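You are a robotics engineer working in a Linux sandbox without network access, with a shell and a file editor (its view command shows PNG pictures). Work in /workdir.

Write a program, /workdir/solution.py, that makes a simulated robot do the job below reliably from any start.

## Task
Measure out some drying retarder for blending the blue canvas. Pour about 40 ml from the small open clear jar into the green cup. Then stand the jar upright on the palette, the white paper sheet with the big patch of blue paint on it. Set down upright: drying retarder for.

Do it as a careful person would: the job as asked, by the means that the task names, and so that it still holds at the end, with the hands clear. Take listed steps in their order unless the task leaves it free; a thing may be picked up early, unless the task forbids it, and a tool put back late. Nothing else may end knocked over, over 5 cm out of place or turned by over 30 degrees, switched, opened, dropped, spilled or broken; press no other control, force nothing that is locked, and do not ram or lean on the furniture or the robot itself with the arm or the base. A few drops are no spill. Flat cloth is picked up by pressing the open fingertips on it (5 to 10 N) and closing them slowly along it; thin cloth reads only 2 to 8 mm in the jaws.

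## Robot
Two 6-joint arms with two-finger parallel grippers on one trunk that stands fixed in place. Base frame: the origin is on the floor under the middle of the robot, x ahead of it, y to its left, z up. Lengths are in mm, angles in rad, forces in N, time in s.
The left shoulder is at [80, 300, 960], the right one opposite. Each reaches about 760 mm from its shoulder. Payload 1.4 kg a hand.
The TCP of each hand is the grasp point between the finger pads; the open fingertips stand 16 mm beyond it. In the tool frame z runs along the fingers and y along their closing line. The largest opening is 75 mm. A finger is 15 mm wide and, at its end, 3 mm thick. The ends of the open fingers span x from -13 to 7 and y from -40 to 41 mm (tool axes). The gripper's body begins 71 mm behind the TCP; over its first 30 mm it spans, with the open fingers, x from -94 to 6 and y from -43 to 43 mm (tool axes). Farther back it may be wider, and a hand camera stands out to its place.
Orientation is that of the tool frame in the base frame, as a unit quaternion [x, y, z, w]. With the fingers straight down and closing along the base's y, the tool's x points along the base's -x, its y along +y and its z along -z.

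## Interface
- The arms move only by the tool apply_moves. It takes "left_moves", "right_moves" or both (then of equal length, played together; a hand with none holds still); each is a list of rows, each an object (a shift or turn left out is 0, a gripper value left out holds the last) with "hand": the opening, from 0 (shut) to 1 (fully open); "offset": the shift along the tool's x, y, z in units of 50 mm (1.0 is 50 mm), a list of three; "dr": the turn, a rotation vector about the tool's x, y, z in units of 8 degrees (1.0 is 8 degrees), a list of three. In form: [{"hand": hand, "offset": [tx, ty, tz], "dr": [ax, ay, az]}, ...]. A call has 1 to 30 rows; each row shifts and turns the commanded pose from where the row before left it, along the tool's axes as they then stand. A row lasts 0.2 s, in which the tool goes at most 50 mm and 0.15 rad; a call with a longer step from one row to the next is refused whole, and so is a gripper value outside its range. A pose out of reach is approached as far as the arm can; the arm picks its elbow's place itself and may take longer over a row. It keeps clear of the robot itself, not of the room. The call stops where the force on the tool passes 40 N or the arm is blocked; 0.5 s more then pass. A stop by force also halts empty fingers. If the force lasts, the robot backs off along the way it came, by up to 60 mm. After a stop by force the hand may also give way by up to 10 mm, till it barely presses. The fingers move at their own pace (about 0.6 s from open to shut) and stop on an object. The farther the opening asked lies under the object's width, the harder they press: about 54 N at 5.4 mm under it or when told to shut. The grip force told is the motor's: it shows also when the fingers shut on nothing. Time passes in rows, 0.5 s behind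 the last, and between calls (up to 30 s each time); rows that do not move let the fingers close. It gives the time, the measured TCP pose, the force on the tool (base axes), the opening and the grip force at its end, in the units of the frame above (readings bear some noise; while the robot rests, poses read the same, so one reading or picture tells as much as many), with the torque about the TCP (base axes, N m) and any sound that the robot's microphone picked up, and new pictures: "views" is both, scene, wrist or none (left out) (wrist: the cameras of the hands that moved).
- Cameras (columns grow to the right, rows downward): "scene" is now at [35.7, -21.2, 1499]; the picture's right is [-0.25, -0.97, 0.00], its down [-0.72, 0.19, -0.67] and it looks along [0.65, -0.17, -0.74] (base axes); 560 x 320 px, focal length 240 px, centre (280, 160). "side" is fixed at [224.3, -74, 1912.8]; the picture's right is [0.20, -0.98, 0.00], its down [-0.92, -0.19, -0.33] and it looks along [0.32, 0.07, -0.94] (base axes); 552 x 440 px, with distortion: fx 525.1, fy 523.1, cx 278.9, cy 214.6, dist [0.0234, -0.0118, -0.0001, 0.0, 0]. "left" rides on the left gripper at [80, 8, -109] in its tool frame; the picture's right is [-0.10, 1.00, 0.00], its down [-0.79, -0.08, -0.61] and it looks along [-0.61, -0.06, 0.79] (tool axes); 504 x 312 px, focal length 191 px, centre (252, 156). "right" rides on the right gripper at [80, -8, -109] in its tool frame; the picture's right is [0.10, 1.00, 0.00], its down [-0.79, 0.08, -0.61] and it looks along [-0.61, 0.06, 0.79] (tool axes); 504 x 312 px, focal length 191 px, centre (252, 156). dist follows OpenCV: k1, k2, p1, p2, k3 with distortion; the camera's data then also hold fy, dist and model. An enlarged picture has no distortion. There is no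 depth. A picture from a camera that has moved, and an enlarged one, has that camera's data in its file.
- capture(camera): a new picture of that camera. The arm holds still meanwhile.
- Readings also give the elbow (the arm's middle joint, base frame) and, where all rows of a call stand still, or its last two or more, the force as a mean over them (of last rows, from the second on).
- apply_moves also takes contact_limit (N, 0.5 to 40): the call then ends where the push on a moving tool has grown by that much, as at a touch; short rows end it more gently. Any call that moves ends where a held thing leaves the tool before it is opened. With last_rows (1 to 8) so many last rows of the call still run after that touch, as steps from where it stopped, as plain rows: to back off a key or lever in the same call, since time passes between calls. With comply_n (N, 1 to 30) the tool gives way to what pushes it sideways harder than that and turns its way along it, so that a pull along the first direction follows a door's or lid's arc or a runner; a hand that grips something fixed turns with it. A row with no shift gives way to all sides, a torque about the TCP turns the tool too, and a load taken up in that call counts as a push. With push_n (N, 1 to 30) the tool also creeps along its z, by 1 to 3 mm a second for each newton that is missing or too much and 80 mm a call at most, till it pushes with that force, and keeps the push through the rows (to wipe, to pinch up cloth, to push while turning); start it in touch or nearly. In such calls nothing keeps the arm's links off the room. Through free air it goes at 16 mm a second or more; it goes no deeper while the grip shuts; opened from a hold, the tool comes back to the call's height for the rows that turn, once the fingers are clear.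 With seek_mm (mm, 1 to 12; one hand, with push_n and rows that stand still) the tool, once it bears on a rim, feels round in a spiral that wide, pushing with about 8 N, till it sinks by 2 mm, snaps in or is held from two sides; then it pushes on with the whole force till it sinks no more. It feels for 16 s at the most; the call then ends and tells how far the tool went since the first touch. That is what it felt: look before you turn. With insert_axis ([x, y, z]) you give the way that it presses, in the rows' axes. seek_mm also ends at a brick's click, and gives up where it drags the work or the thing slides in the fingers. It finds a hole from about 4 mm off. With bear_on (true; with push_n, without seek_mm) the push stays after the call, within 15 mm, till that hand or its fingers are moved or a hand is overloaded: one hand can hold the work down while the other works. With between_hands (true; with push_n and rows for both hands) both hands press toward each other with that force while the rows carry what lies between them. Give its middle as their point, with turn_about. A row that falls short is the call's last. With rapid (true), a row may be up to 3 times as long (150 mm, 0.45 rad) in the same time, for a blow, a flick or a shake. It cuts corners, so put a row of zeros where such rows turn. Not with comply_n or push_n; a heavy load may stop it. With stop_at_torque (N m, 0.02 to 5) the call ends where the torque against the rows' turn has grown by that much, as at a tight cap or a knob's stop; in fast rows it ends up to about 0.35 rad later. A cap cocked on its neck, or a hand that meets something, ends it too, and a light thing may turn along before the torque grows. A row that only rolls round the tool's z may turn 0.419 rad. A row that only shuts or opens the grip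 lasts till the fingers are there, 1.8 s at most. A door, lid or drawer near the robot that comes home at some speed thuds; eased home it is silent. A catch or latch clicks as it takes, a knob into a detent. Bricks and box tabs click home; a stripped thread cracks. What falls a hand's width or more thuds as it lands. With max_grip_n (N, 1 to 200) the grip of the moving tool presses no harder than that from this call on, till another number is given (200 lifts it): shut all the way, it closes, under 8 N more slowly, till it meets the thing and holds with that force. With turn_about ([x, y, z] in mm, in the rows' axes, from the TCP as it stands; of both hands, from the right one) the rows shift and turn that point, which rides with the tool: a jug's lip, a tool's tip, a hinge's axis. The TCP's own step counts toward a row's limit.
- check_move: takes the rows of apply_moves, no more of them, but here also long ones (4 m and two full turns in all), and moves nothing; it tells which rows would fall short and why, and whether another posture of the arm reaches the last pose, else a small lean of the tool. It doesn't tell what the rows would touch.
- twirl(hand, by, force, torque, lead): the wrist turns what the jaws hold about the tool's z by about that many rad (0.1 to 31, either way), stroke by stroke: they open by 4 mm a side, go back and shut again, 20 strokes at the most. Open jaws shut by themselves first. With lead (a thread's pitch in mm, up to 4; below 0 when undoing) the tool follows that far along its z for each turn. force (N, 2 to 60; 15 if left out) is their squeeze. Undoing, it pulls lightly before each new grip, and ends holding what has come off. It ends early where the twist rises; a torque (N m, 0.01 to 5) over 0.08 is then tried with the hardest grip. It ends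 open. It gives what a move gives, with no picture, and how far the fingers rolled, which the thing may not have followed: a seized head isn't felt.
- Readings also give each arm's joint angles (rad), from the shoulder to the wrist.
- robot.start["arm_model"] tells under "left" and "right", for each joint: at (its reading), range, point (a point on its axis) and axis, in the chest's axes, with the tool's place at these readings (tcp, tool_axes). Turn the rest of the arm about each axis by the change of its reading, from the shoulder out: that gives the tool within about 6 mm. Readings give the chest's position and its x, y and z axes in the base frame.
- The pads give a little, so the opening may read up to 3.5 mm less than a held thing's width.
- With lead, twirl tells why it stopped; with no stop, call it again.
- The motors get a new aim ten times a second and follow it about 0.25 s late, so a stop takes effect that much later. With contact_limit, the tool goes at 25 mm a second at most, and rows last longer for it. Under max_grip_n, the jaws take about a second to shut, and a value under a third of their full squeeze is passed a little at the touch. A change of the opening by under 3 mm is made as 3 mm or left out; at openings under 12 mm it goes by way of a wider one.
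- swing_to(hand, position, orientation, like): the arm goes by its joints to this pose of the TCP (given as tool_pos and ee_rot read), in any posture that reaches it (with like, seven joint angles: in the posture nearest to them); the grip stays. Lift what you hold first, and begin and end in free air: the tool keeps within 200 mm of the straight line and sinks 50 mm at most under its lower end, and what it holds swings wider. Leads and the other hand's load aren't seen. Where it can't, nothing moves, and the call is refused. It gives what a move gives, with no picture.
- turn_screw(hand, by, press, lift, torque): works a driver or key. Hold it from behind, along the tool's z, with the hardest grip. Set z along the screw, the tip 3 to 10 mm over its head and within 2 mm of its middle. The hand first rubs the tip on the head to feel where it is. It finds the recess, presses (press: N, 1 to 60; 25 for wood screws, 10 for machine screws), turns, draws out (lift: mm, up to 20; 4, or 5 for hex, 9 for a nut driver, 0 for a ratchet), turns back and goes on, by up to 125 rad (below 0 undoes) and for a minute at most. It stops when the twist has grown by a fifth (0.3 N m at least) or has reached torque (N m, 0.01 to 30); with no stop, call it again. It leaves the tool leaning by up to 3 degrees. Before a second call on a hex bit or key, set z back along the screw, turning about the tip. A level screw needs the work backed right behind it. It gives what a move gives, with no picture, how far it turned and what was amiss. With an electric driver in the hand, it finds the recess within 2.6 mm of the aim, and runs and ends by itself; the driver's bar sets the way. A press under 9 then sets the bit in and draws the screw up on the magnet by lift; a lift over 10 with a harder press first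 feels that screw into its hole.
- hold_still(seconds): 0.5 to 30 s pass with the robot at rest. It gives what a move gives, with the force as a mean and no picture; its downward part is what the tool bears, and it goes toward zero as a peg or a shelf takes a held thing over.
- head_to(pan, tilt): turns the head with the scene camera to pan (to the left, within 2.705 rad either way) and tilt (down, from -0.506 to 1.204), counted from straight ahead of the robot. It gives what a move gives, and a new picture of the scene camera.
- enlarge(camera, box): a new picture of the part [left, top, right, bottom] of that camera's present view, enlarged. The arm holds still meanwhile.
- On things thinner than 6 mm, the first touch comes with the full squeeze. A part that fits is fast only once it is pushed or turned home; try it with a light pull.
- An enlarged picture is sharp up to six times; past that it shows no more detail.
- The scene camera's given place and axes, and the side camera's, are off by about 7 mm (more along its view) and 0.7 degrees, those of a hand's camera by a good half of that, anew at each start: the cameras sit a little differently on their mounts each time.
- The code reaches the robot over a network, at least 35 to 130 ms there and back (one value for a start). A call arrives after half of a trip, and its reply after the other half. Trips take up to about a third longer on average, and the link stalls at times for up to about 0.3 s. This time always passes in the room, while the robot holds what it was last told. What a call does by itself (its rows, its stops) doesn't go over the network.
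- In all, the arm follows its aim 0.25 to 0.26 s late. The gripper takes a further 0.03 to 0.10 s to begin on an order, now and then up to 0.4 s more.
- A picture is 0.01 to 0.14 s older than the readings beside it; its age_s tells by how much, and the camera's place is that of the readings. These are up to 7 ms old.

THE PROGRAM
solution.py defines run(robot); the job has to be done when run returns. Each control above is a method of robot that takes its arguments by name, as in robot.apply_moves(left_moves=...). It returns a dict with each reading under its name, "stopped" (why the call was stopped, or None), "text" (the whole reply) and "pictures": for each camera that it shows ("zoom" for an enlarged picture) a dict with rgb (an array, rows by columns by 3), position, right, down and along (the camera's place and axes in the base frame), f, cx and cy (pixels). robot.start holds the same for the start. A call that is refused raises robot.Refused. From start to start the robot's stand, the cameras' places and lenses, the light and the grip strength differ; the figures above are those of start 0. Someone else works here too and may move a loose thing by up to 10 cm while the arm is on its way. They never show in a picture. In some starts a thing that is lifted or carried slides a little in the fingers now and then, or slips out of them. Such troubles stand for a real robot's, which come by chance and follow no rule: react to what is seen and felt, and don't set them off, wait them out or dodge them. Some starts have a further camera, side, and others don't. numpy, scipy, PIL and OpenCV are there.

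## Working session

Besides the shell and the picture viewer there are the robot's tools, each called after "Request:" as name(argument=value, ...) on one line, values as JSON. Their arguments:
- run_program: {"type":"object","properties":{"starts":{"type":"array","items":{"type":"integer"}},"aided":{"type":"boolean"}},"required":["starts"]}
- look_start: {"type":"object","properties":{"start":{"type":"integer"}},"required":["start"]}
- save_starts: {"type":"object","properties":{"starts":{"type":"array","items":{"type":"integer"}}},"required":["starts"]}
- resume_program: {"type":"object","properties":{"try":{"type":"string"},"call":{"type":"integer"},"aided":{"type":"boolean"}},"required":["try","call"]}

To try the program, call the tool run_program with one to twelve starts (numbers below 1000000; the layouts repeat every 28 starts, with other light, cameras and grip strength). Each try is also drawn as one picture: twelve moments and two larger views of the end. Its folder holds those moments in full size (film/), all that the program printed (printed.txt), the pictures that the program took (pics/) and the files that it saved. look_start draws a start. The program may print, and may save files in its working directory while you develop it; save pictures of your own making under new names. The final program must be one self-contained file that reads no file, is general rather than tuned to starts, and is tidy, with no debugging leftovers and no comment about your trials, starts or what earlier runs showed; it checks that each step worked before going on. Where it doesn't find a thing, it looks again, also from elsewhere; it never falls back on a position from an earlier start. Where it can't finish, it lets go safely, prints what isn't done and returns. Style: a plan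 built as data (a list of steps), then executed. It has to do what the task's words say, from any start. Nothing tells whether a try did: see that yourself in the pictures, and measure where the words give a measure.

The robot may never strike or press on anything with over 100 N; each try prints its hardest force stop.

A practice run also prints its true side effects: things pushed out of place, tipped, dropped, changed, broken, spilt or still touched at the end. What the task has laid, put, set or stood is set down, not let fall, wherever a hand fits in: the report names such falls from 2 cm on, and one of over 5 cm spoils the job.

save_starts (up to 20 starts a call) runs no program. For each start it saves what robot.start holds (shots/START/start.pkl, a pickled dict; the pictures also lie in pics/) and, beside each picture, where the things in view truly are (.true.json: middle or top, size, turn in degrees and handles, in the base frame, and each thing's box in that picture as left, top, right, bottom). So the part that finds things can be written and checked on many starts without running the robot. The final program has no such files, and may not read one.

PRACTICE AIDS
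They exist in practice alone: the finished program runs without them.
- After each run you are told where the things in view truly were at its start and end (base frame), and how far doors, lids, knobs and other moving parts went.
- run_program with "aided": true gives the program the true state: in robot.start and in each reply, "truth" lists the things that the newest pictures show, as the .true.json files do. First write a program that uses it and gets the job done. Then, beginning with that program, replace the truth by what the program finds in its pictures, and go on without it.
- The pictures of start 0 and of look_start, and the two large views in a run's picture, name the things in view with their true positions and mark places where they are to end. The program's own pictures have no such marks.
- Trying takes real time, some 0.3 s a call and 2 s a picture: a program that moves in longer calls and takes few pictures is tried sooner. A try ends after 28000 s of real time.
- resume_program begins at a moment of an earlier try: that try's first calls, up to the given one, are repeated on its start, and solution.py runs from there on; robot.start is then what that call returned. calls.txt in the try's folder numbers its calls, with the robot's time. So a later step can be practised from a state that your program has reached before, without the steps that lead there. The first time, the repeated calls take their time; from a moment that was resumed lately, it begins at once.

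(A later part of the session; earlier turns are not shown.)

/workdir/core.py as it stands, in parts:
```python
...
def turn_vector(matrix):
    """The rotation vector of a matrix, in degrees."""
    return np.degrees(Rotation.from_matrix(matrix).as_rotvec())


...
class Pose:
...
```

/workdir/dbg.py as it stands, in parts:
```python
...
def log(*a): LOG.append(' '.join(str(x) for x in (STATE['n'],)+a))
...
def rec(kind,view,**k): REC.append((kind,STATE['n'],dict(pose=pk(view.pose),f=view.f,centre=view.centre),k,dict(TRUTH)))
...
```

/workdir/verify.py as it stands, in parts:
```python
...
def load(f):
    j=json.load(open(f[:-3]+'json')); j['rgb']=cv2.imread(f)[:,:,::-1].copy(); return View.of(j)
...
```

Request:
run_program(starts=[59,62,48,54,84,87,90,112], aided=true)

```text
start 59: the program ran to its end; ended at 184 s after 124 calls; force stops 0; side effects: none; picture: runs/023_start59/film.png
truly, at the start (base frame, mm): drying retarder jar middle [543.0, -119.0, 901.0], turned 82.0 degrees; mixing cup middle [580.0, 200.0, 910.0], turned 90.0 degrees; palette sheet middle [645.0, -324.0, 862.0], its own corners [[823.0, -362.0, 860.0], [622.0, -143.0, 860.0], [476.0, -287.0, 896.0], [668.0, -504.0, 860.0]], 100% lying open; reading glasses middle [523.0, 309.0, 876.0], turned 139.0 degrees; glasses right arm middle [527.0, 321.0, 865.0], turned to 0.0 degrees (shut 0.0, open 87.0); glasses left arm middle [541.0, 321.0, 865.0], turned to -0.0 degrees (shut 0.0, open 77.0); blue flat brush middle [490.0, 189.0, 866.0], turned -94.0 degrees; blue flat brush bristles middle [483.0, 84.0, 864.0], turned to 0.3 degrees (shut 0.0, open 55.0); rinse water tub middle [695.0, 331.0, 919.0], turned 147.0 degrees; drying retarder jar lid middle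 [615.0, -519.0, 867.0], turned 90.0 degrees; clear dust cap middle [712.0, -470.0, 876.0], turned 90.0 degrees; titanium white tube cap middle [775.0, -486.0, 880.0], turned 78.0 degrees; titanium white paint tube middle [757.0, -548.0, 871.0], turned 78.0 degrees; mist bottle middle [836.0, 242.0, 897.0], turned -20.0 degrees; mist bottle pump head middle [836.0, 242.0, 907.0], turned -20.0 degrees; mist bottle button middle [836.0, 242.0, 957.0], slid to -0.0 (shut 0.0, open 6.0)
truly, at the end (base frame, mm): drying retarder jar middle [597.0, -316.0, 901.0], turned 67.0 degrees; mixing cup middle [580.0, 200.0, 910.0], turned 90.0 degrees; palette sheet middle [645.0, -324.0, 862.0], its own corners [[823.0, -362.0, 860.0], [622.0, -143.0, 860.0], [476.0, -287.0, 898.0], [668.0, -504.0, 860.0]], 100% lying open; reading glasses middle [523.0, 309.0, 876.0], turned 139.0 degrees; glasses right arm middle [527.0, 321.0, 865.0], turned to 0.0 degrees (shut 0.0, open 87.0); glasses left arm middle [541.0, 321.0, 865.0], turned to -0.0 degrees (shut 0.0, open 77.0); blue flat brush middle [490.0, 189.0, 866.0], turned -94.0 degrees; drying retarder jar lid middle [615.0, -519.0, 867.0], turned 90.0 degrees; rinse water tub middle [695.0, 331.0, 919.0], turned 147.0 degrees; blue flat brush bristles middle [483.0, 84.0, 864.0], turned to 0.3 degrees (shut 0.0, open 55.0); clear dust cap middle [712.0, -470.0, 876.0], turned 90.0 degrees
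truly, parts that move: glasses right arm turns from 0 (shut) to 87 (open) degrees: 0 at the start, 0 to 0 on the way, 0 at the end; glasses left arm turns from 0 (shut) to 77 (open) degrees: -0 at the start, -0 to -0 on the way, -0 at the end; blue flat brush bristles turns from 0 (shut) to 55 (open) degrees: 0.3 at the start, 0.3 to 0.3 on the way, 0.3 at the end; mist bottle button slides from 0 (shut) to 6 (open) mm: -0 at the start, -0 to -0 on the way, -0 at the end
Setback: the left hand ended 16 mm off its goal.
Done: 41 ml are in the green cup and the jar stands on the palette.

start 62: the program ran to its end; ended at 186 s after 131 calls; force stops 0; side effects: none; picture: runs/023_start62/film.png
truly, at the start (base frame, mm): drying retarder jar middle [543.0, -119.0, 901.0], turned 82.0 degrees; mixing cup middle [580.0, 200.0, 910.0], turned 90.0 degrees; palette sheet middle [645.0, -324.0, 862.0], its own corners [[823.0, -362.0, 860.0], [622.0, -143.0, 860.0], [476.0, -287.0, 896.0], [668.0, -504.0, 860.0]], 100% lying open; reading glasses middle [523.0, 309.0, 876.0], turned 139.0 degrees; glasses right arm middle [527.0, 321.0, 865.0], turned to 0.0 degrees (shut 0.0, open 87.0); glasses left arm middle [541.0, 321.0, 865.0], turned to -0.0 degrees (shut 0.0, open 77.0); blue flat brush middle [490.0, 189.0, 866.0], turned -94.0 degrees; blue flat brush bristles middle [483.0, 84.0, 864.0], turned to 0.3 degrees (shut 0.0, open 55.0); rinse water tub middle [695.0, 331.0, 919.0], turned 147.0 degrees; drying retarder jar lid middle [615.0, -519.0, 867.0], turned 90.0 degrees; clear dust cap middle [712.0, -470.0, 876.0], turned 90.0 degrees; titanium white tube cap middle [775.0, -486.0, 880.0], turned 78.0 degrees; titanium white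 paint tube middle [757.0, -548.0, 871.0], turned 78.0 degrees; mist bottle middle [836.0, 242.0, 897.0], turned -20.0 degrees; mist bottle pump head middle [836.0, 242.0, 907.0], turned -20.0 degrees; mist bottle button middle [836.0, 242.0, 957.0], slid to -0.0 (shut 0.0, open 6.0)
truly, at the end (base frame, mm): drying retarder jar middle [607.0, -308.0, 901.0], turned 67.0 degrees; mixing cup middle [580.0, 200.0, 910.0], turned 90.0 degrees; palette sheet middle [646.0, -324.0, 862.0], its own corners [[823.0, -362.0, 860.0], [623.0, -143.0, 860.0], [477.0, -287.0, 897.0], [668.0, -504.0, 860.0]], 100% lying open; reading glasses middle [523.0, 309.0, 876.0], turned 139.0 degrees; glasses right arm middle [527.0, 321.0, 865.0], turned to 0.0 degrees (shut 0.0, open 87.0); glasses left arm middle [541.0, 321.0, 865.0], turned to -0.0 degrees (shut 0.0, open 77.0); drying retarder jar lid middle [615.0, -519.0, 867.0], turned 90.0 degrees; blue flat brush middle [490.0, 189.0, 866.0], turned -94.0 degrees; rinse water tub middle [695.0, 331.0, 919.0], turned 147.0 degrees; clear dust cap middle [712.0, -470.0, 876.0], turned 89.0 degrees; blue flat brush bristles middle [483.0, 84.0, 864.0], turned to 0.3 degrees (shut 0.0, open 55.0)
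truly, parts that move: glasses right arm turns from 0 (shut) to 87 (open) degrees: 0 at the start, 0 to 0 on the way, 0 at the end; glasses left arm turns from 0 (shut) to 77 (open) degrees: -0 at the start, -0 to -0 on the way, -0 at the end; blue flat brush bristles turns from 0 (shut) to 55 (open) degrees: 0.3 at the start, 0.3 to 0.3 on the way, 0.3 at the end; mist bottle button slides from 0 (shut) to 6 (open) mm: -0 at the start, -0 to -0 on the way, -0 at the end
Setback: the jar slipped out of the fingers.
Done: 38 ml are in the green cup and the jar stands on the palette.

start 48: the program ran to its end; ended at 199 s after 124 calls; force stops 0; side effects: none; picture: runs/023_start48/film.png
truly, at the start (base frame, mm): drying retarder jar middle [493.0, -69.0, 901.0], turned 82.0 degrees; mixing cup middle [530.0, 250.0, 910.0], turned 90.0 degrees; palette sheet middle [595.0, -274.0, 862.0], its own corners [[773.0, -312.0, 860.0], [572.0, -93.0, 860.0], [426.0, -237.0, 896.0], [618.0, -454.0, 860.0]], 100% lying open; blue flat brush middle [440.0, 239.0, 866.0], turned -94.0 degrees; reading glasses middle [473.0, 359.0, 876.0], turned 139.0 degrees; glasses right arm middle [477.0, 371.0, 865.0], turned to 0.0 degrees (shut 0.0, open 87.0); glasses left arm middle [491.0, 371.0, 865.0], turned to -0.0 degrees (shut 0.0, open 77.0); blue flat brush bristles middle [433.0, 134.0, 864.0], turned to 0.3 degrees (shut 0.0, open 55.0); drying retarder jar lid middle [565.0, -469.0, 867.0], turned 90.0 degrees; clear dust cap middle [662.0, -420.0, 876.0], turned 90.0 degrees; rinse water tub middle [645.0, 381.0, 919.0], turned 147.0 degrees; titanium white tube cap middle [725.0, -436.0, 880.0], turned 78.0 degrees; titanium white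 paint tube middle [707.0, -498.0, 871.0], turned 78.0 degrees
truly, at the end (base frame, mm): drying retarder jar middle [551.0, -257.0, 901.0], turned 72.0 degrees; mixing cup middle [530.0, 250.0, 910.0], turned 90.0 degrees; palette sheet middle [595.0, -274.0, 862.0], its own corners [[773.0, -312.0, 860.0], [572.0, -93.0, 860.0], [426.0, -237.0, 897.0], [618.0, -454.0, 860.0]], 100% lying open; reading glasses middle [473.0, 359.0, 876.0], turned 139.0 degrees; glasses right arm middle [477.0, 371.0, 865.0], turned to 0.0 degrees (shut 0.0, open 87.0); glasses left arm middle [491.0, 371.0, 865.0], turned to -0.0 degrees (shut 0.0, open 77.0); drying retarder jar lid middle [565.0, -469.0, 867.0], turned 90.0 degrees; blue flat brush middle [440.0, 239.0, 866.0], turned -94.0 degrees; rinse water tub middle [645.0, 381.0, 919.0], turned 147.0 degrees; clear dust cap middle [662.0, -420.0, 876.0], turned 90.0 degrees; blue flat brush bristles middle [433.0, 134.0, 864.0], turned to 0.3 degrees (shut 0.0, open 55.0); titanium white paint tube middle [707.0, -498.0, 871.0], turned 78.0 degrees; titanium white tube cap middle [725.0, -436.0, 880.0], turned 78.0 degrees
truly, parts that move: glasses right arm turns from 0 (shut) to 87 (open) degrees: 0 at the start, 0 to 0 on the way, 0 at the end; glasses left arm turns from 0 (shut) to 77 (open) degrees: -0 at the start, -0 to -0 on the way, -0 at the end; blue flat brush bristles turns from 0 (shut) to 55 (open) degrees: 0.3 at the start, 0.3 to 0.3 on the way, 0.3 at the end; mist bottle button slides from 0 (shut) to 6 (open) mm: -0 at the start, -0 to -0 on the way, -0 at the end
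Done: 40 ml are in the green cup and the jar stands on the palette.

start 54: the program ran to its end; ended at 228 s after 164 calls; force stops 0; side effects: retarder tipped; spilled 33 ml or g; something was spilt; picture: runs/023_start54/film.png
truly, at the start (base frame, mm): drying retarder jar middle [493.0, -69.0, 901.0], turned 82.0 degrees; mixing cup middle [530.0, 250.0, 910.0], turned 90.0 degrees; palette sheet middle [595.0, -274.0, 862.0], its own corners [[773.0, -312.0, 860.0], [572.0, -93.0, 860.0], [426.0, -237.0, 896.0], [618.0, -454.0, 860.0]], 100% lying open; blue flat brush middle [440.0, 239.0, 866.0], turned -94.0 degrees; reading glasses middle [473.0, 359.0, 876.0], turned 139.0 degrees; glasses right arm middle [477.0, 371.0, 865.0], turned to 0.0 degrees (shut 0.0, open 87.0); glasses left arm middle [491.0, 371.0, 865.0], turned to -0.0 degrees (shut 0.0, open 77.0); blue flat brush bristles middle [433.0, 134.0, 864.0], turned to 0.3 degrees (shut 0.0, open 55.0); drying retarder jar lid middle [565.0, -469.0, 867.0], turned 90.0 degrees; clear dust cap middle [662.0, -420.0, 876.0], turned 90.0 degrees; rinse water tub middle [645.0, 381.0, 919.0], turned 147.0 degrees; titanium white tube cap middle [725.0, -436.0, 880.0], turned 78.0 degrees; titanium white paint tube middle [707.0, -498.0, 871.0], turned 78.0 degrees
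truly, at the end (base frame, mm): drying retarder jar middle [515.0, -63.0, 893.0], turned 122.0 degrees; mixing cup middle [530.0, 250.0, 910.0], turned 90.0 degrees; palette sheet middle [595.0, -274.0, 862.0], its own corners [[773.0, -312.0, 860.0], [572.0, -93.0, 860.0], [426.0, -237.0, 896.0], [618.0, -454.0, 860.0]], 100% lying open; reading glasses middle [473.0, 359.0, 876.0], turned 139.0 degrees; glasses right arm middle [477.0, 371.0, 865.0], turned to 0.0 degrees (shut 0.0, open 87.0); glasses left arm middle [491.0, 371.0, 865.0], turned to -0.0 degrees (shut 0.0, open 77.0); drying retarder jar lid middle [565.0, -469.0, 867.0], turned 90.0 degrees; blue flat brush middle [440.0, 239.0, 866.0], turned -94.0 degrees; rinse water tub middle [645.0, 381.0, 919.0], turned 147.0 degrees; clear dust cap middle [662.0, -420.0, 876.0], turned 90.0 degrees; blue flat brush bristles middle [433.0, 134.0, 864.0], turned to 0.3 degrees (shut 0.0, open 55.0); titanium white paint tube middle [707.0, -498.0, 871.0], turned 78.0 degrees; titanium white tube cap middle [725.0, -436.0, 880.0], turned 78.0 degrees
truly, parts that move: glasses right arm turns from 0 (shut) to 87 (open) degrees: 0 at the start, 0 to 0 on the way, 0 at the end; glasses left arm turns from 0 (shut) to 77 (open) degrees: -0 at the start, -0 to -0 on the way, -0 at the end; blue flat brush bristles turns from 0 (shut) to 55 (open) degrees: 0.3 at the start, 0.3 to 0.3 on the way, 0.3 at the end; mist bottle button slides from 0 (shut) to 6 (open) mm: -0 at the start, -0 to -0 on the way, -0 at the end
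Setback: the jar has slid too far in the fingers.
Setback: the right arm stopped: stopped in row 4 (right hand): the arm was blocked; the commanded pose is now the measured one.
Setback: the right arm stopped: stopped in row 6 (right hand): the arm was blocked; the commanded pose is now the measured one.
Setback: the right arm stopped: stopped in row 1 (right hand): the arm was blocked; the commanded pose is now the measured one.
Setback: the right arm stopped: stopped in row 8 (right hand): the arm was blocked; the commanded pose is now the measured one.
Stopped, as the jar is nowhere to be seen. Not done: stand the jar on the palette.

start 84: the program ran to its end; ended at 192 s after 129 calls; force stops 0; side effects: none; picture: runs/023_start84/film.png
truly, at the start (base frame, mm): drying retarder jar middle [543.0, -119.0, 901.0], turned 82.0 degrees; mixing cup middle [580.0, 200.0, 910.0], turned 90.0 degrees; palette sheet middle [645.0, -324.0, 862.0], its own corners [[823.0, -362.0, 860.0], [622.0, -143.0, 860.0], [476.0, -287.0, 896.0], [668.0, -504.0, 860.0]], 100% lying open; reading glasses middle [523.0, 309.0, 876.0], turned 139.0 degrees; glasses right arm middle [527.0, 321.0, 865.0], turned to 0.0 degrees (shut 0.0, open 87.0); glasses left arm middle [541.0, 321.0, 865.0], turned to -0.0 degrees (shut 0.0, open 77.0); blue flat brush middle [490.0, 189.0, 866.0], turned -94.0 degrees; blue flat brush bristles middle [483.0, 84.0, 864.0], turned to 0.3 degrees (shut 0.0, open 55.0); rinse water tub middle [695.0, 331.0, 919.0], turned 147.0 degrees; drying retarder jar lid middle [615.0, -519.0, 867.0], turned 90.0 degrees; clear dust cap middle [712.0, -470.0, 876.0], turned 90.0 degrees; titanium white tube cap middle [775.0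, -486.0, 880.0], turned 78.0 degrees; titanium white paint tube middle [757.0, -548.0, 871.0], turned 78.0 degrees; mist bottle middle [836.0, 242.0, 897.0], turned -20.0 degrees; mist bottle pump head middle [836.0, 242.0, 907.0], turned -20.0 degrees; mist bottle button middle [836.0, 242.0, 957.0], slid to -0.0 (shut 0.0, open 6.0)
truly, at the end (base frame, mm): drying retarder jar middle [601.0, -307.0, 901.0], turned 66.0 degrees; mixing cup middle [580.0, 200.0, 910.0], turned 90.0 degrees; palette sheet middle [645.0, -324.0, 862.0], its own corners [[823.0, -362.0, 860.0], [623.0, -143.0, 860.0], [476.0, -287.0, 897.0], [668.0, -504.0, 860.0]], 100% lying open; reading glasses middle [523.0, 309.0, 876.0], turned 139.0 degrees; glasses right arm middle [527.0, 321.0, 865.0], turned to 0.0 degrees (shut 0.0, open 87.0); glasses left arm middle [541.0, 321.0, 865.0], turned to -0.0 degrees (shut 0.0, open 77.0); drying retarder jar lid middle [615.0, -519.0, 867.0], turned 90.0 degrees; blue flat brush middle [490.0, 189.0, 866.0], turned -94.0 degrees; rinse water tub middle [695.0, 331.0, 919.0], turned 147.0 degrees; clear dust cap middle [712.0, -470.0, 876.0], turned 90.0 degrees; blue flat brush bristles middle [483.0, 84.0, 864.0], turned to 0.3 degrees (shut 0.0, open 55.0)
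truly, parts that move: glasses right arm turns from 0 (shut) to 87 (open) degrees: 0 at the start, 0 to 0 on the way, 0 at the end; glasses left arm turns from 0 (shut) to 77 (open) degrees: -0 at the start, -0 to -0 on the way, -0 at the end; blue flat brush bristles turns from 0 (shut) to 55 (open) degrees: 0.3 at the start, 0.3 to 0.3 on the way, 0.3 at the end; mist bottle button slides from 0 (shut) to 6 (open) mm: -0 at the start, -0 to -0 on the way, -0 at the end
Done: 40 ml are in the green cup and the jar stands on the palette.

start 87: the program ran to its end; ended at 181 s after 126 calls; force stops 0; side effects: none; picture: runs/023_start87/film.png
truly, at the start (base frame, mm): drying retarder jar middle [543.0, -119.0, 901.0], turned 82.0 degrees; mixing cup middle [580.0, 200.0, 910.0], turned 90.0 degrees; palette sheet middle [645.0, -324.0, 862.0], its own corners [[823.0, -362.0, 860.0], [622.0, -143.0, 860.0], [476.0, -287.0, 896.0], [668.0, -504.0, 860.0]], 100% lying open; reading glasses middle [523.0, 309.0, 876.0], turned 139.0 degrees; glasses right arm middle [527.0, 321.0, 865.0], turned to 0.0 degrees (shut 0.0, open 87.0); glasses left arm middle [541.0, 321.0, 865.0], turned to -0.0 degrees (shut 0.0, open 77.0); blue flat brush middle [490.0, 189.0, 866.0], turned -94.0 degrees; blue flat brush bristles middle [483.0, 84.0, 864.0], turned to 0.3 degrees (shut 0.0, open 55.0); rinse water tub middle [695.0, 331.0, 919.0], turned 147.0 degrees; drying retarder jar lid middle [615.0, -519.0, 867.0], turned 90.0 degrees; clear dust cap middle [712.0, -470.0, 876.0], turned 90.0 degrees; titanium white tube cap middle [775.0, -486.0, 880.0], turned 78.0 degrees; titanium white paint tube middle [757.0, -548.0, 871.0], turned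 78.0 degrees; mist bottle middle [836.0, 242.0, 897.0], turned -20.0 degrees; mist bottle pump head middle [836.0, 242.0, 907.0], turned -20.0 degrees
truly, at the end (base frame, mm): drying retarder jar middle [609.0, -315.0, 901.0], turned 60.0 degrees; mixing cup middle [580.0, 200.0, 910.0], turned 90.0 degrees; palette sheet middle [646.0, -324.0, 862.0], its own corners [[823.0, -363.0, 860.0], [623.0, -143.0, 860.0], [477.0, -286.0, 897.0], [668.0, -504.0, 860.0]], 100% lying open; reading glasses middle [523.0, 309.0, 876.0], turned 139.0 degrees; glasses right arm middle [527.0, 321.0, 865.0], turned to 0.0 degrees (shut 0.0, open 87.0); glasses left arm middle [541.0, 321.0, 865.0], turned to -0.0 degrees (shut 0.0, open 77.0); drying retarder jar lid middle [615.0, -519.0, 867.0], turned 90.0 degrees; blue flat brush middle [490.0, 189.0, 866.0], turned -94.0 degrees; rinse water tub middle [695.0, 331.0, 919.0], turned 147.0 degrees; clear dust cap middle [712.0, -470.0, 876.0], turned 90.0 degrees; blue flat brush bristles middle [483.0, 84.0, 864.0], turned to 0.3 degrees (shut 0.0, open 55.0)
truly, parts that move: glasses right arm turns from 0 (shut) to 87 (open) degrees: 0 at the start, 0 to 0 on the way, 0 at the end; glasses left arm turns from 0 (shut) to 77 (open) degrees: -0 at the start, -0 to -0 on the way, -0 at the end; blue flat brush bristles turns from 0 (shut) to 55 (open) degrees: 0.3 at the start, 0.3 to 0.3 on the way, 0.3 at the end; mist bottle button slides from 0 (shut) to 6 (open) mm: -0 at the start, -0 to -0 on the way, -0 at the end
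Done: 40 ml are in the green cup and the jar stands on the palette.

start 90: the program ran to its end; ended at 222 s after 145 calls; force stops 0; side effects: none; picture: runs/023_start90/film.png
truly, at the start (base frame, mm): drying retarder jar middle [543.0, -119.0, 901.0], turned 82.0 degrees; mixing cup middle [580.0, 200.0, 910.0], turned 90.0 degrees; palette sheet middle [645.0, -324.0, 862.0], its own corners [[823.0, -362.0, 860.0], [622.0, -143.0, 860.0], [476.0, -287.0, 896.0], [668.0, -504.0, 860.0]], 100% lying open; reading glasses middle [523.0, 309.0, 876.0], turned 139.0 degrees; glasses right arm middle [527.0, 321.0, 865.0], turned to 0.0 degrees (shut 0.0, open 87.0); glasses left arm middle [541.0, 321.0, 865.0], turned to -0.0 degrees (shut 0.0, open 77.0); blue flat brush middle [490.0, 189.0, 866.0], turned -94.0 degrees; blue flat brush bristles middle [483.0, 84.0, 864.0], turned to 0.3 degrees (shut 0.0, open 55.0); rinse water tub middle [695.0, 331.0, 919.0], turned 147.0 degrees; drying retarder jar lid middle [615.0, -519.0, 867.0], turned 90.0 degrees; clear dust cap middle [712.0, -470.0, 876.0], turned 90.0 degrees; titanium white tube cap middle [775.0, -486.0, 880.0], turned 78.0 degrees; titanium white paint tube middle [757.0, -548.0, 871.0], turned 78.0 degrees; mist bottle middle [836.0, 242.0, 897.0], turned -20.0 degrees; mist bottle pump head middle [836.0, 242.0, 907.0], turned -20.0 degrees; mist bottle button middle [836.0, 242.0, 957.0], slid to -0.0 (shut 0.0, open 6.0)
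truly, at the end (base frame, mm): drying retarder jar middle [601.0, -309.0, 901.0], turned 69.0 degrees; mixing cup middle [580.0, 200.0, 910.0], turned 90.0 degrees; palette sheet middle [646.0, -324.0, 862.0], its own corners [[823.0, -363.0, 860.0], [623.0, -143.0, 860.0], [477.0, -287.0, 897.0], [668.0, -504.0, 860.0]], 100% lying open; reading glasses middle [523.0, 309.0, 876.0], turned 139.0 degrees; glasses right arm middle [527.0, 321.0, 865.0], turned to 0.0 degrees (shut 0.0, open 87.0); glasses left arm middle [541.0, 321.0, 865.0], turned to -0.0 degrees (shut 0.0, open 77.0); drying retarder jar lid middle [615.0, -519.0, 867.0], turned 90.0 degrees; blue flat brush middle [490.0, 189.0, 866.0], turned -94.0 degrees; rinse water tub middle [695.0, 331.0, 919.0], turned 147.0 degrees; clear dust cap middle [712.0, -470.0, 876.0], turned 90.0 degrees; blue flat brush bristles middle [483.0, 84.0, 864.0], turned to 0.3 degrees (shut 0.0, open 55.0)
truly, parts that move: glasses right arm turns from 0 (shut) to 87 (open) degrees: 0 at the start, 0 to 0 on the way, 0 at the end; glasses left arm turns from 0 (shut) to 77 (open) degrees: -0 at the start, -0 to -0 on the way, -0 at the end; blue flat brush bristles turns from 0 (shut) to 55 (open) degrees: 0.3 at the start, 0.3 to 0.3 on the way, 0.3 at the end; mist bottle button slides from 0 (shut) to 6 (open) mm: -0 at the start, -0 to -0 on the way, -0 at the end
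Setback: the jar has slid too far in the fingers.
Done: 47 ml are in the green cup and the jar stands on the palette.

start 112: the program ran to its end; ended at 261 s after 186 calls; force stops 0; side effects: palette was pushed out of place; picture: runs/023_start112/film.png
truly, at the start (base frame, mm): drying retarder jar middle [543.0, -119.0, 901.0], turned 82.0 degrees; mixing cup middle [580.0, 200.0, 910.0], turned 90.0 degrees; palette sheet middle [645.0, -324.0, 862.0], its own corners [[823.0, -362.0, 860.0], [622.0, -143.0, 860.0], [476.0, -287.0, 896.0], [668.0, -504.0, 860.0]], 100% lying open; reading glasses middle [523.0, 309.0, 876.0], turned 139.0 degrees; glasses right arm middle [527.0, 321.0, 865.0], turned to 0.0 degrees (shut 0.0, open 87.0); glasses left arm middle [541.0, 321.0, 865.0], turned to -0.0 degrees (shut 0.0, open 77.0); blue flat brush middle [490.0, 189.0, 866.0], turned -94.0 degrees; blue flat brush bristles middle [483.0, 84.0, 864.0], turned to 0.3 degrees (shut 0.0, open 55.0); rinse water tub middle [695.0, 331.0, 919.0], turned 147.0 degrees; drying retarder jar lid middle [615.0, -519.0, 867.0], turned 90.0 degrees; clear dust cap middle [712.0, -470.0, 876.0], turned 90.0 degrees; titanium white tube cap middle [775.0, -486.0, 880.0], turned 78.0 degrees; titanium white paint tube middle [757.0, -548.0, 871.0], turned 78.0 degrees; mist bottle middle [836.0, 242.0, 897.0], turned -20.0 degrees; mist bottle pump head middle [836.0, 242.0, 907.0], turned -20.0 degrees; mist bottle button middle [836.0, 242.0, 957.0], slid to -0.0 (shut 0.0, open 6.0)
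truly, at the end (base frame, mm): drying retarder jar middle [632.0, -361.0, 901.0], turned 64.0 degrees; mixing cup middle [580.0, 200.0, 910.0], turned 90.0 degrees; palette sheet middle [670.0, -378.0, 862.0], its own corners [[850.0, -406.0, 860.0], [636.0, -200.0, 860.0], [499.0, -352.0, 897.0], [704.0, -557.0, 860.0]], 100% lying open; reading glasses middle [523.0, 309.0, 876.0], turned 139.0 degrees; glasses right arm middle [527.0, 321.0, 865.0], turned to 0.0 degrees (shut 0.0, open 87.0); glasses left arm middle [541.0, 321.0, 865.0], turned to -0.0 degrees (shut 0.0, open 77.0); drying retarder jar lid middle [615.0, -519.0, 867.0], turned 90.0 degrees; blue flat brush middle [490.0, 189.0, 866.0], turned -94.0 degrees; rinse water tub middle [695.0, 331.0, 919.0], turned 147.0 degrees; clear dust cap middle [733.0, -512.0, 876.0], turned 136.0 degrees; blue flat brush bristles middle [483.0, 84.0, 864.0], turned to 0.3 degrees (shut 0.0, open 55.0)
truly, parts that move: glasses right arm turns from 0 (shut) to 87 (open) degrees: 0 at the start, 0 to 0 on the way, 0 at the end; glasses left arm turns from 0 (shut) to 77 (open) degrees: -0 at the start, -0 to -0 on the way, -0 at the end; blue flat brush bristles turns from 0 (shut) to 55 (open) degrees: 0.3 at the start, 0.3 to 0.3 on the way, 0.3 at the end; mist bottle button slides from 0 (shut) to 6 (open) mm: -0 at the start, -0 to -0 on the way, -0 at the end
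Setback: the jar has slid down to its neck.
Setback: the jar has slid down to its neck.
Done: 41 ml are in the green cup and the jar stands on the palette.
```

```bash
cd /workdir && cat > tr.py <<'E'
"""Trace of a dev try between two calls."""
import pickle,sys,numpy as np
from core import *
np.set_printoptions(precision=1,suppress=True,linewidth=220)
run,a,b=sys.argv[1],int(sys.argv[2]),int(sys.argv[3])
R=pickle.load(open(f'runs/{run}/rec.pkl','rb'))
calls={r[1]:r for r in R if r[0]=='call'}
out=[]
for r in R:
    if r[0]=='cmd' and a<=r[1]<=b:
        c=Pose(*r[3]);p=Pose(*r[4]); k=calls[r[1]]; s=r[2]
        out.append((r[1],0,'%d %s t%.0f at %s lead %s %s open %.1f F %s | jar %s %s'%(r[1],s[0],k[3]['time'],p.p,c.p-p.p,turn_vector(c.R@p.R.T),k[3][s+'_opening'],np.round(k[3][s+'_contact_force']),k[4]['centre'],k[4].get('tilt'))))
for l in open(f'runs/{run}/log.txt'):
    n=int(l.split()[0])
    if a<=n<=b: out.append((n,1,'    '+l.rstrip()[:170]))
for o in sorted(out,key=lambda o:o[:2]): print(o[2])
E
python3 tr.py 023_start54 103 170
```

```text
103 r t164 at [478.9 -79.7 940.8] lead [ 1.5 -0.4  8.4] [ 0.5 -1.  -0.2] open 64.0 F [ 4.  1. -1.] | jar [471.0, -87.0, 910.0] 4
104 r t164 at [475.6 -81.1 936.9] lead [ 1.7 -1.1  6.3] [ 0.3 -0.7 -0.2] open 64.0 F [-1. -0. -2.] | jar [468.0, -89.0, 907.0] 5
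    105   fit jar (10, 7, 3) 0.35 [-0.4  0.8  0.5] [1.  0.3]
    105 check_load [-26.2   0.1   8.4] open 64.0 ([468.0, -89.0, 907.0], 5)
106 r t166 at [486.4 -75.2 930.8] lead [ -9.7  -7.1 -33.4] [-2.4  3.8 -0.1] open 64.0 F [ 1. -0. 12.] | jar [480.0, -82.0, 901.0] 1
107 r t168 at [486.8 -74.8 928. ] lead [-20.7 -14.2 -70.7] [-5.4  8.3 -0.2] open 64.0 F [-5. -4. 20.] | jar [481.0, -81.0, 901.0] 1
108 r t170 at [487.6 -73.7 921.3] lead [ -32.5  -22.3 -101.3] [-7.8 11.7 -0.4] open 64.0 F [-12.  -7.  29.] | jar [482.0, -81.0, 901.0] 1
109 r t171 at [495.5 -68.6 931.8] lead [0. 0. 0.] [0. 0. 0.] open 64.0 F [4. 2. 3.] | jar [491.0, -75.0, 901.0] 0
    109 | stopped in row 4 (right hand): the arm was blocked; the commanded pose is now the measured one
110 r t173 at [478.5 -80.2 933.3] lead [-2.7 -1.6  1.4] [-0.5  0.7 -0.1] open 64.0 F [-2. -2.  0.] | jar [471.0, -88.0, 904.0] 6
    111   fit jar (10, 7, 3) 0.34 [-0.3  0.5  0.4] [0.7 0.2]
    111 check_load [-26.2   0.1   8.4] open 64.0 ([471.0, -88.0, 904.0], 6)
112 r t175 at [476.4 -80.8 930.4] lead [ -3.7  -2.3 -37.9] [-2.1  3.3 -0.1] open 64.0 F [-1. -1. 16.] | jar [470.0, -89.0, 903.0] 4
113 r t176 at [493.6 -70.1 927.1] lead [-21.4 -14.1 -74.3] [-5.8  9.3 -0.3] open 64.0 F [-7. -4. 23.] | jar [489.0, -77.0, 901.0] 0
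114 r t179 at [497.  -67.8 931.6] lead [0. 0. 0.] [0. 0. 0.] open 64.0 F [-0.  0.  2.] | jar [492.0, -75.0, 901.0] 0
    114 | stopped in row 6 (right hand): the arm was blocked; the commanded pose is now the measured one
115 r t180 at [501.5 -64.9 933.8] lead [-3.8 -2.4  0.9] [-0.6  0.9  0.1] open 64.0 F [-5. -2. -0.] | jar [494.0, -73.0, 904.0] 7
    116   fit jar (10, 7, 3) 0.34 [ 3.   0.4 -1.9] [ 0.5 -5.5]
    116 check_load [-28.1  -0.1  13. ] open 64.0 ([494.0, -73.0, 904.0], 7)
117 r t182 at [503.  -63.1 931.7] lead [-11.3  -7.4 -34.9] [-2.9  5.   0.1] open 64.0 F [-6. -5.  9.] | jar [495.0, -72.0, 905.0] 8
118 r t184 at [505.  -64.2 929.7] lead [-20.  -11.6 -69.2] [-4.7  8.5  0.3] open 64.0 F [-8. -4. 21.] | jar [496.0, -72.0, 905.0] 9
119 r t185 at [503.9 -63.6 921.2] lead [-27.7 -16.5 -95.1] [-6.1 11.2  0.1] open 64.0 F [-10.  -5.  28.] | jar [497.0, -71.0, 905.0] 9
120 r t186 at [505.7 -62.7 933.8] lead [0. 0. 0.] [0. 0. 0.] open 64.0 F [0. 0. 4.] | jar [497.0, -71.0, 905.0] 9
    120 | stopped in row 1 (right hand): the arm was blocked; the commanded pose is now the measured one
121 r t187 at [509.6 -61.1 934.4] lead [-3.1 -1.1  1.6] [-0.5  0.8 -0.1] open 64.0 F [-10.  -6.  -1.] | jar [500.0, -70.0, 906.0] 12
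    122   fit jar (10, 7, 3) 0.37 [-0.4 -0.   0. ] [-0.1  0.2]
    122 check_load [-28.1  -0.1  13. ] open 64.0 ([500.0, -70.0, 906.0], 12)
123 r t189 at [507.7 -60.7 932. ] lead [ -4.6  -2.8 -34.9] [-1.8  3.4 -0.1] open 64.0 F [ 2.  0. 14.] | jar [499.0, -70.0, 906.0] 10
124 r t191 at [509.4 -60.7 930.1] lead [ -7.5  -4.4 -69.6] [-3.2  5.8 -0. ] open 64.0 F [-6. -4. 23.] | jar [500.0, -70.0, 905.0] 10
125 r t193 at [549.4 -37.4 917.3] lead [-50.5 -29.2 -91.6] [-8.4 15.4 -0.1] open 61.8 F [-6. -3. 21.] | jar [532.0, -53.0, 907.0] 61
126 r t196 at [551.2 -37.7 923.1] lead [0. 0. 0.] [0. 0. 0.] open 61.8 F [-1. -2.  3.] | jar [532.0, -53.0, 907.0] 61
    126 | stopped in row 8 (right hand): the arm was blocked; the commanded pose is now the measured one
127 r t197 at [520.5 -55.2 922.3] lead [4.8 3.4 7.3] [ 0.9 -1.6  0. ] open 61.8 F [ 3.  1. -0.] | jar [500.0, -71.0, 913.0] 75
128 r t198 at [522.9 -52.5 924.9] lead [ 7.1  4.1 12. ] [ 1.3 -2.3 -0. ] open 61.8 F [-1. -1. -0.] | jar [503.0, -70.0, 915.0] 74
    129   fit jar (10, 7, 3) 0.38 [ 3.2  0.4 -0.1] [-0.3  0. ]
    129 check_load [-31.3  -0.6  13.1] open 61.8 ([503.0, -70.0, 915.0], 74)
130 r t200 at [524.2 -52.2 912.6] lead [ 5.   3.  -4.9] [ 0.9 -1.   0.1] open 61.8 F [8. 4. 6.] | jar [504.0, -69.0, 903.0] 73
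131 r t201 at [526.4 -51.3 908.6] lead [  1.2   0.6 -18. ] [-0.1  1.1  0. ] open 61.8 F [-5. -3.  6.] | jar [506.0, -68.0, 901.0] 76
132 r t202 at [527.5 -51.5 907.3] lead [ -3.6  -1.6 -29.9] [-1.   2.7 -0.1] open 61.8 F [-3. -1.  9.] | jar [506.0, -67.0, 900.0] 77
133 r t203 at [528.2 -50.3 905.5] lead [ -9.1  -5.1 -40. ] [-1.9  4.5 -0.2] open 61.8 F [-0.  0. 12.] | jar [507.0, -67.0, 900.0] 79
134 r t206 at [530.7 -49.3 902.8] lead [ -8.   -4.4 -35.4] [-1.9  3.7 -0. ] open 61.8 F [-3. -1. 10.] | jar [509.0, -66.0, 898.0] 82
    134 aim 35.4 ([509.0, -66.0, 898.0], 82)
135 r t207 at [530.7 -48.6 904.8] lead [-0.  -0.7 -6. ] [-0.3  0.4 -0.2] open 61.8 F [2. 2. 6.] | jar [509.0, -66.0, 898.0] 82
    135 aim 6.0 ([509.0, -66.0, 898.0], 82)
136 r t209 at [530.9 -48.7 906.2] lead [-0.2 -0.6 -7.4] [-0.3  0.5 -0. ] open 74.8 F [1. 0. 1.] | jar [516.0, -63.0, 894.0] 90
137 r t211 at [461.  -86.4 927.8] lead [ 3.5  1.8 11. ] [ 1.3 -2.5 -0.1] open 74.8 F [5. 3. 0.] | jar [515.0, -63.0, 893.0] 91
138 r t212 at [462.  -86.1 984.3] lead [ 2.5  1.5 11.7] [ 1.3 -2.5 -0.1] open 74.8 F [-2. -2. -2.] | jar [515.0, -63.0, 893.0] 91
139 r t215 at [ 343.4 -448.1 1063.6] lead [-0.9 -0.4 -1.9] [ 0.9 -2.5 -0.2] open 74.8 F [ 2. -0.  1.] | jar [515.0, -63.0, 893.0] 91
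    141   fit cup (16, 70, 0) 0.64 [  4.    1.  -15.2] [0. 0.]
    143   fit jar (10, 25, 0) 0.19 [-12.5  -7.7  12.8] [0. 0.]
    144   fit jar (10, 25, 0) 0.22 [ 30.7 -25.7 -36.3] [0. 0.]
    145   fit jar (10, 25, 0) 0.16 [ 28.4  15.6 -38.6] [0. 0.]
    146   fit jar (10, 25, 0) 0.11 [ 7.6 -2.1 -5.7] [0. 0.]
    149   fit jar (10, 25, 0) 0.19 [-15.4  -8.7  15.5] [0. 0.]
    150   fit jar (10, 25, 0) 0.21 [ 15.  -12.3 -17.3] [0. 0.]
    151   fit jar (10, 25, 0) 0.10 [ 7.4 -2.  -8.7] [0. 0.]
    152   fit jar (10, 25, 0) 0.14 [ 41.4  26.8 -37.6] [0. 0.]
    155   fit jar (10, 25, 0) 0.20 [-16.6  -8.7  18.8] [0. 0.]
    156   fit jar (10, 25, 0) 0.12 [ 3.4  1.3 -7.8] [0. 0.]
    157   fit jar (10, 25, 0) 0.11 [ 18.6   6.7 -21.1] [0. 0.]
    158   fit jar (10, 25, 0) 0.12 [ 57.  -23.2 -52.4] [0. 0.]
    161   fit jar (10, 25, 0) 0.22 [ 26.2 -21.  -31.7] [0. 0.]
    162   fit jar (10, 25, 0) 0.17 [-15.   -8.8  15.9] [0. 0.]
    163   fit jar (10, 25, 0) 0.13 [-18.   23.3  33. ] [0. 0.]
    164   fit jar (10, 25, 0) 0.10 [-2.9  2.6 -5.9] [0. 0.]
    164 t 226.7
```

View /workdir/runs/023_start54/film.png

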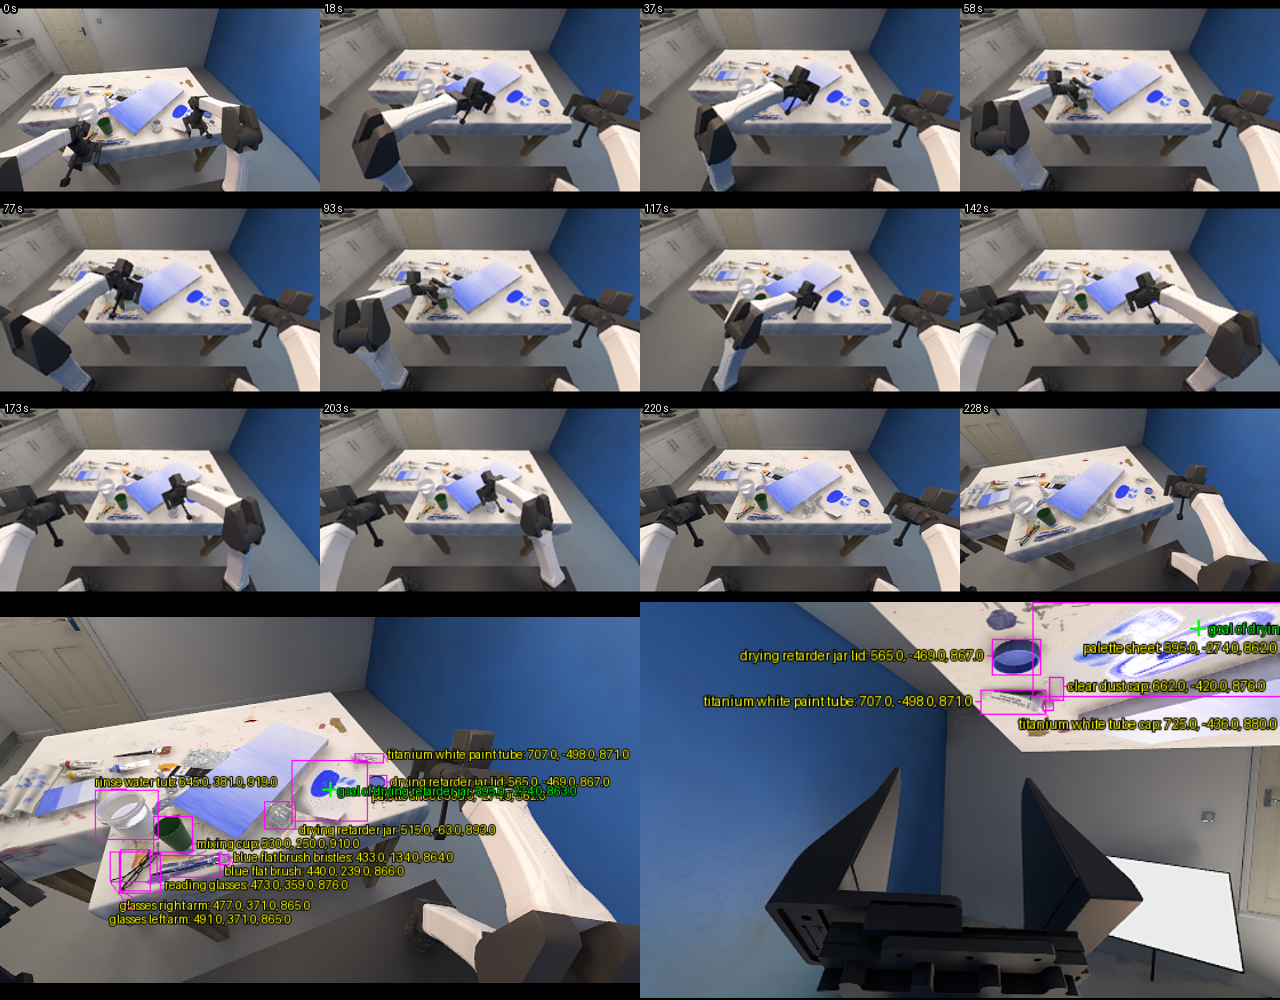

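```bash
cd /workdir && python3 tr.py 023_start54 92 103; ls runs/023_start54/pics | grep png | tr '\n' ' '; echo; grep -n "survey\|check_load" runs/023_start112/log.txt | cut -c1-150
```

```text
92 r t149 at [477.5 -80.6 900.3] lead [ 1.6 -1.1 -2.3] [-0.4  0.3 -0.1] open 75.0 F [-5. -2. -1.] | jar [498.0, -70.0, 901.0] 0
    93   fit jar (8, 8, 3) 0.44 [-4.   0.3  1.4] [ 0.3 -0.9]
94 r t150 at [504.  -65.7 900.8] lead [ 1.5 -0.6 -2.4] [-0.2  0.4 -0.2] open 75.0 F [-8. -4. -1.] | jar [498.0, -70.0, 901.0] 0
    95   fit jar (7, 7, 3) 0.41 [0.2 1.7 0. ] [-0.4  0.5]
96 r t152 at [503.8 -66.1 900.9] lead [ 1.7 -0.2 -2.5] [-0.2  0.2 -0.1] open 65.4 F [-3. -2.  0.] | jar [498.0, -72.0, 901.0] 0
    97   fit jar (10, 7, 3) 0.47 [-1.6 -2.   0.7] [0.1 0.3]
    97 check_load [ 6.1  0.1 34.1] open 65.4 ([498.0, -72.0, 901.0], 0)
98 r t154 at [501.3 -67.2 920.7] lead [ 4.2  0.9 12.7] [ 0.8 -1.6 -0.2] open 65.4 F [-2. -0. -4.] | jar [496.0, -73.0, 920.0] 2
99 r t155 at [503.4 -66.8 933.5] lead [ 5.3  0.9 14.7] [ 1.1 -1.9 -0.3] open 66.7 F [-1.  0. -3.] | jar [498.0, -73.0, 901.0] 1
    100   fit jar (10, 7, 3) 0.23 [22.6  0.2 10.1] [0.2 0.5]
101 r t156 at [503.5 -67.3 934.1] lead [ 5.2  1.4 14.1] [ 1.  -1.8 -0.1] open 64.0 F [ 1.  1. -2.] | jar [497.0, -72.0, 902.0] 1
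    102   fit jar (38, 16, 9) 0.36 [33.1 -0.  28.7] [ 0.2 -6.4]
    102 check_load [-26.2   0.1   8.4] open 64.0 ([497.0, -72.0, 902.0], 1)
103 r t164 at [478.9 -79.7 940.8] lead [ 1.5 -0.4  8.4] [ 0.5 -1.  -0.2] open 64.0 F [ 4.  1. -1.] | jar [471.0, -87.0, 910.0] 4
000_left.png 000_right.png 000_scene.png 000_side.png 001_zoom.png 004_zoom.png 008_scene.png 009_zoom.png 010_zoom.png 011_zoom.png 014_zoom.png 016_zoom.png 019_zoom.png 022_zoom.png 025_zoom.png 028_zoom.png 031_zoom.png 036_zoom.png 040_zoom.png 044_zoom.png 045_zoom.png 049_zoom.png 055_zoom.png 064_zoom.png 068_zoom.png 069_zoom.png 073_zoom.png 078_zoom.png 083_zoom.png 087_zoom.png 098_scene.png 099_zoom.png 100_zoom.png 101_zoom.png 103_zoom.png 106_zoom.png 109_zoom.png 112_zoom.png 115_zoom.png 117_zoom.png 120_zoom.png 122_zoom.png 126_zoom.png 133_zoom.png 138_zoom.png 145_zoom.png 153_zoom.png 166_scene.png 167_zoom.png 168_zoom.png 169_zoom.png 170_zoom.png 171_zoom.png 172_zoom.png 173_scene.png 174_zoom.png 175_zoom.png 176_zoom.png 177_zoom.png 178_zoom.png 179_scene.png 180_zoom.png 181_zoom.png 182_zoom.png 183_zoom.png 184_zoom.png 185_scene.png 186_zoom.png 187_zoom.png 188_zoom.png 189_zoom.png 190_zoom.png 
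6:10 survey poured 0.0 jar [ 548.2 -118.2  868.5] cup [577.9 199.3 869.8] spot [ 608.7 -310.9  868.5] ([543.0, -119.0, 901.0], 0)
13:24 check_load [ 5.4 -0.8 31.7] open 65.8 ([543.0, -119.0, 901.0], 0)
18:36 survey poured 0.0 jar [ 545.1 -115.9  869.6] cup [578.6 199.6 869.1] spot [ 607.4 -310.4  869.6] ([541.0, -117.0, 901.0], 0)
25:50 check_load [ 5.1 -0.9 35. ] open 65.8 ([540.0, -118.0, 901.0], 0)
27:55 check_load [ 5.1 -0.9 35. ] open 65.8 ([541.0, -118.0, 935.0], 0)
30:63 check_load [ 8.4 -1.1 35.2] open 64.8 ([469.0, 114.0, 1038.0], 19)
33:66 check_load [ 8.4 -1.1 35.2] open 64.8 ([559.0, 145.0, 1019.0], 50)
36:70 check_load [ 8.4 -1.1 35.2] open 64.8 ([561.0, 143.0, 1013.0], 65)
38:74 check_load [ 8.4 -1.1 35.2] open 64.8 ([561.0, 143.0, 1017.0], 67)
41:81 check_load [ 8.4 -1.1 35.2] open 64.8 ([472.0, 112.0, 1036.0], 19)
44:85 check_load [ 8.4 -1.1 35.2] open 64.8 ([559.0, 143.0, 1023.0], 57)
47:89 check_load [ 8.4 -1.1 35.2] open 64.8 ([559.0, 145.0, 1011.0], 68)
49:94 check_load [ 8.4 -1.1 35.2] open 64.8 ([559.0, 145.0, 1012.0], 71)
52:100 check_load [ 8.4 -1.1 35.2] open 64.8 ([473.0, 112.0, 1036.0], 19)
55:104 check_load [ 8.4 -1.1 35.2] open 64.8 ([527.0, -107.0, 961.0], 1)
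61:118 survey poured 40.7 jar [ 534.  -106.4  868.5] cup [578.2 199.4 869.5] spot [ 608.6 -310.6  868.5] ([529.0, -107.0, 901.0], 0)
68:133 check_load [ 8.4  0.3 35.1] open 64.8 ([529.0, -107.0, 901.0], 0)
70:136 check_load [ 8.4  0.3 35.1] open 64.8 ([531.0, -107.0, 935.0], 0)
73:140 check_load [ 8.8  0.7 84.9] open 53.2 ([531.0, -103.0, 926.0], 6)
79:151 survey poured 40.7 jar [ 541.7 -106.3  866.1] cup [578.1 199.4 869.8] spot [ 635.9 -368.7  866.1] ([534.0, -107.0, 901.0], 0)
86:168 check_load [ 8.7 -0.4 34.9] open 65.1 ([535.0, -107.0, 901.0], 0)
88:171 check_load [ 8.7 -0.4 34.9] open 65.1 ([535.0, -107.0, 929.0], 1)
90:175 check_load [ 8.7 -0.4 34.9] open 65.1 ([627.0, -362.0, 937.0], 1)
96:186 survey poured 40.7 jar [ 641.  -358.9  868.5] cup [578.4 199.6 869.4] spot [ 635.9 -368.7  866.1] ([632.0, -361.0, 901.0], 0)
```

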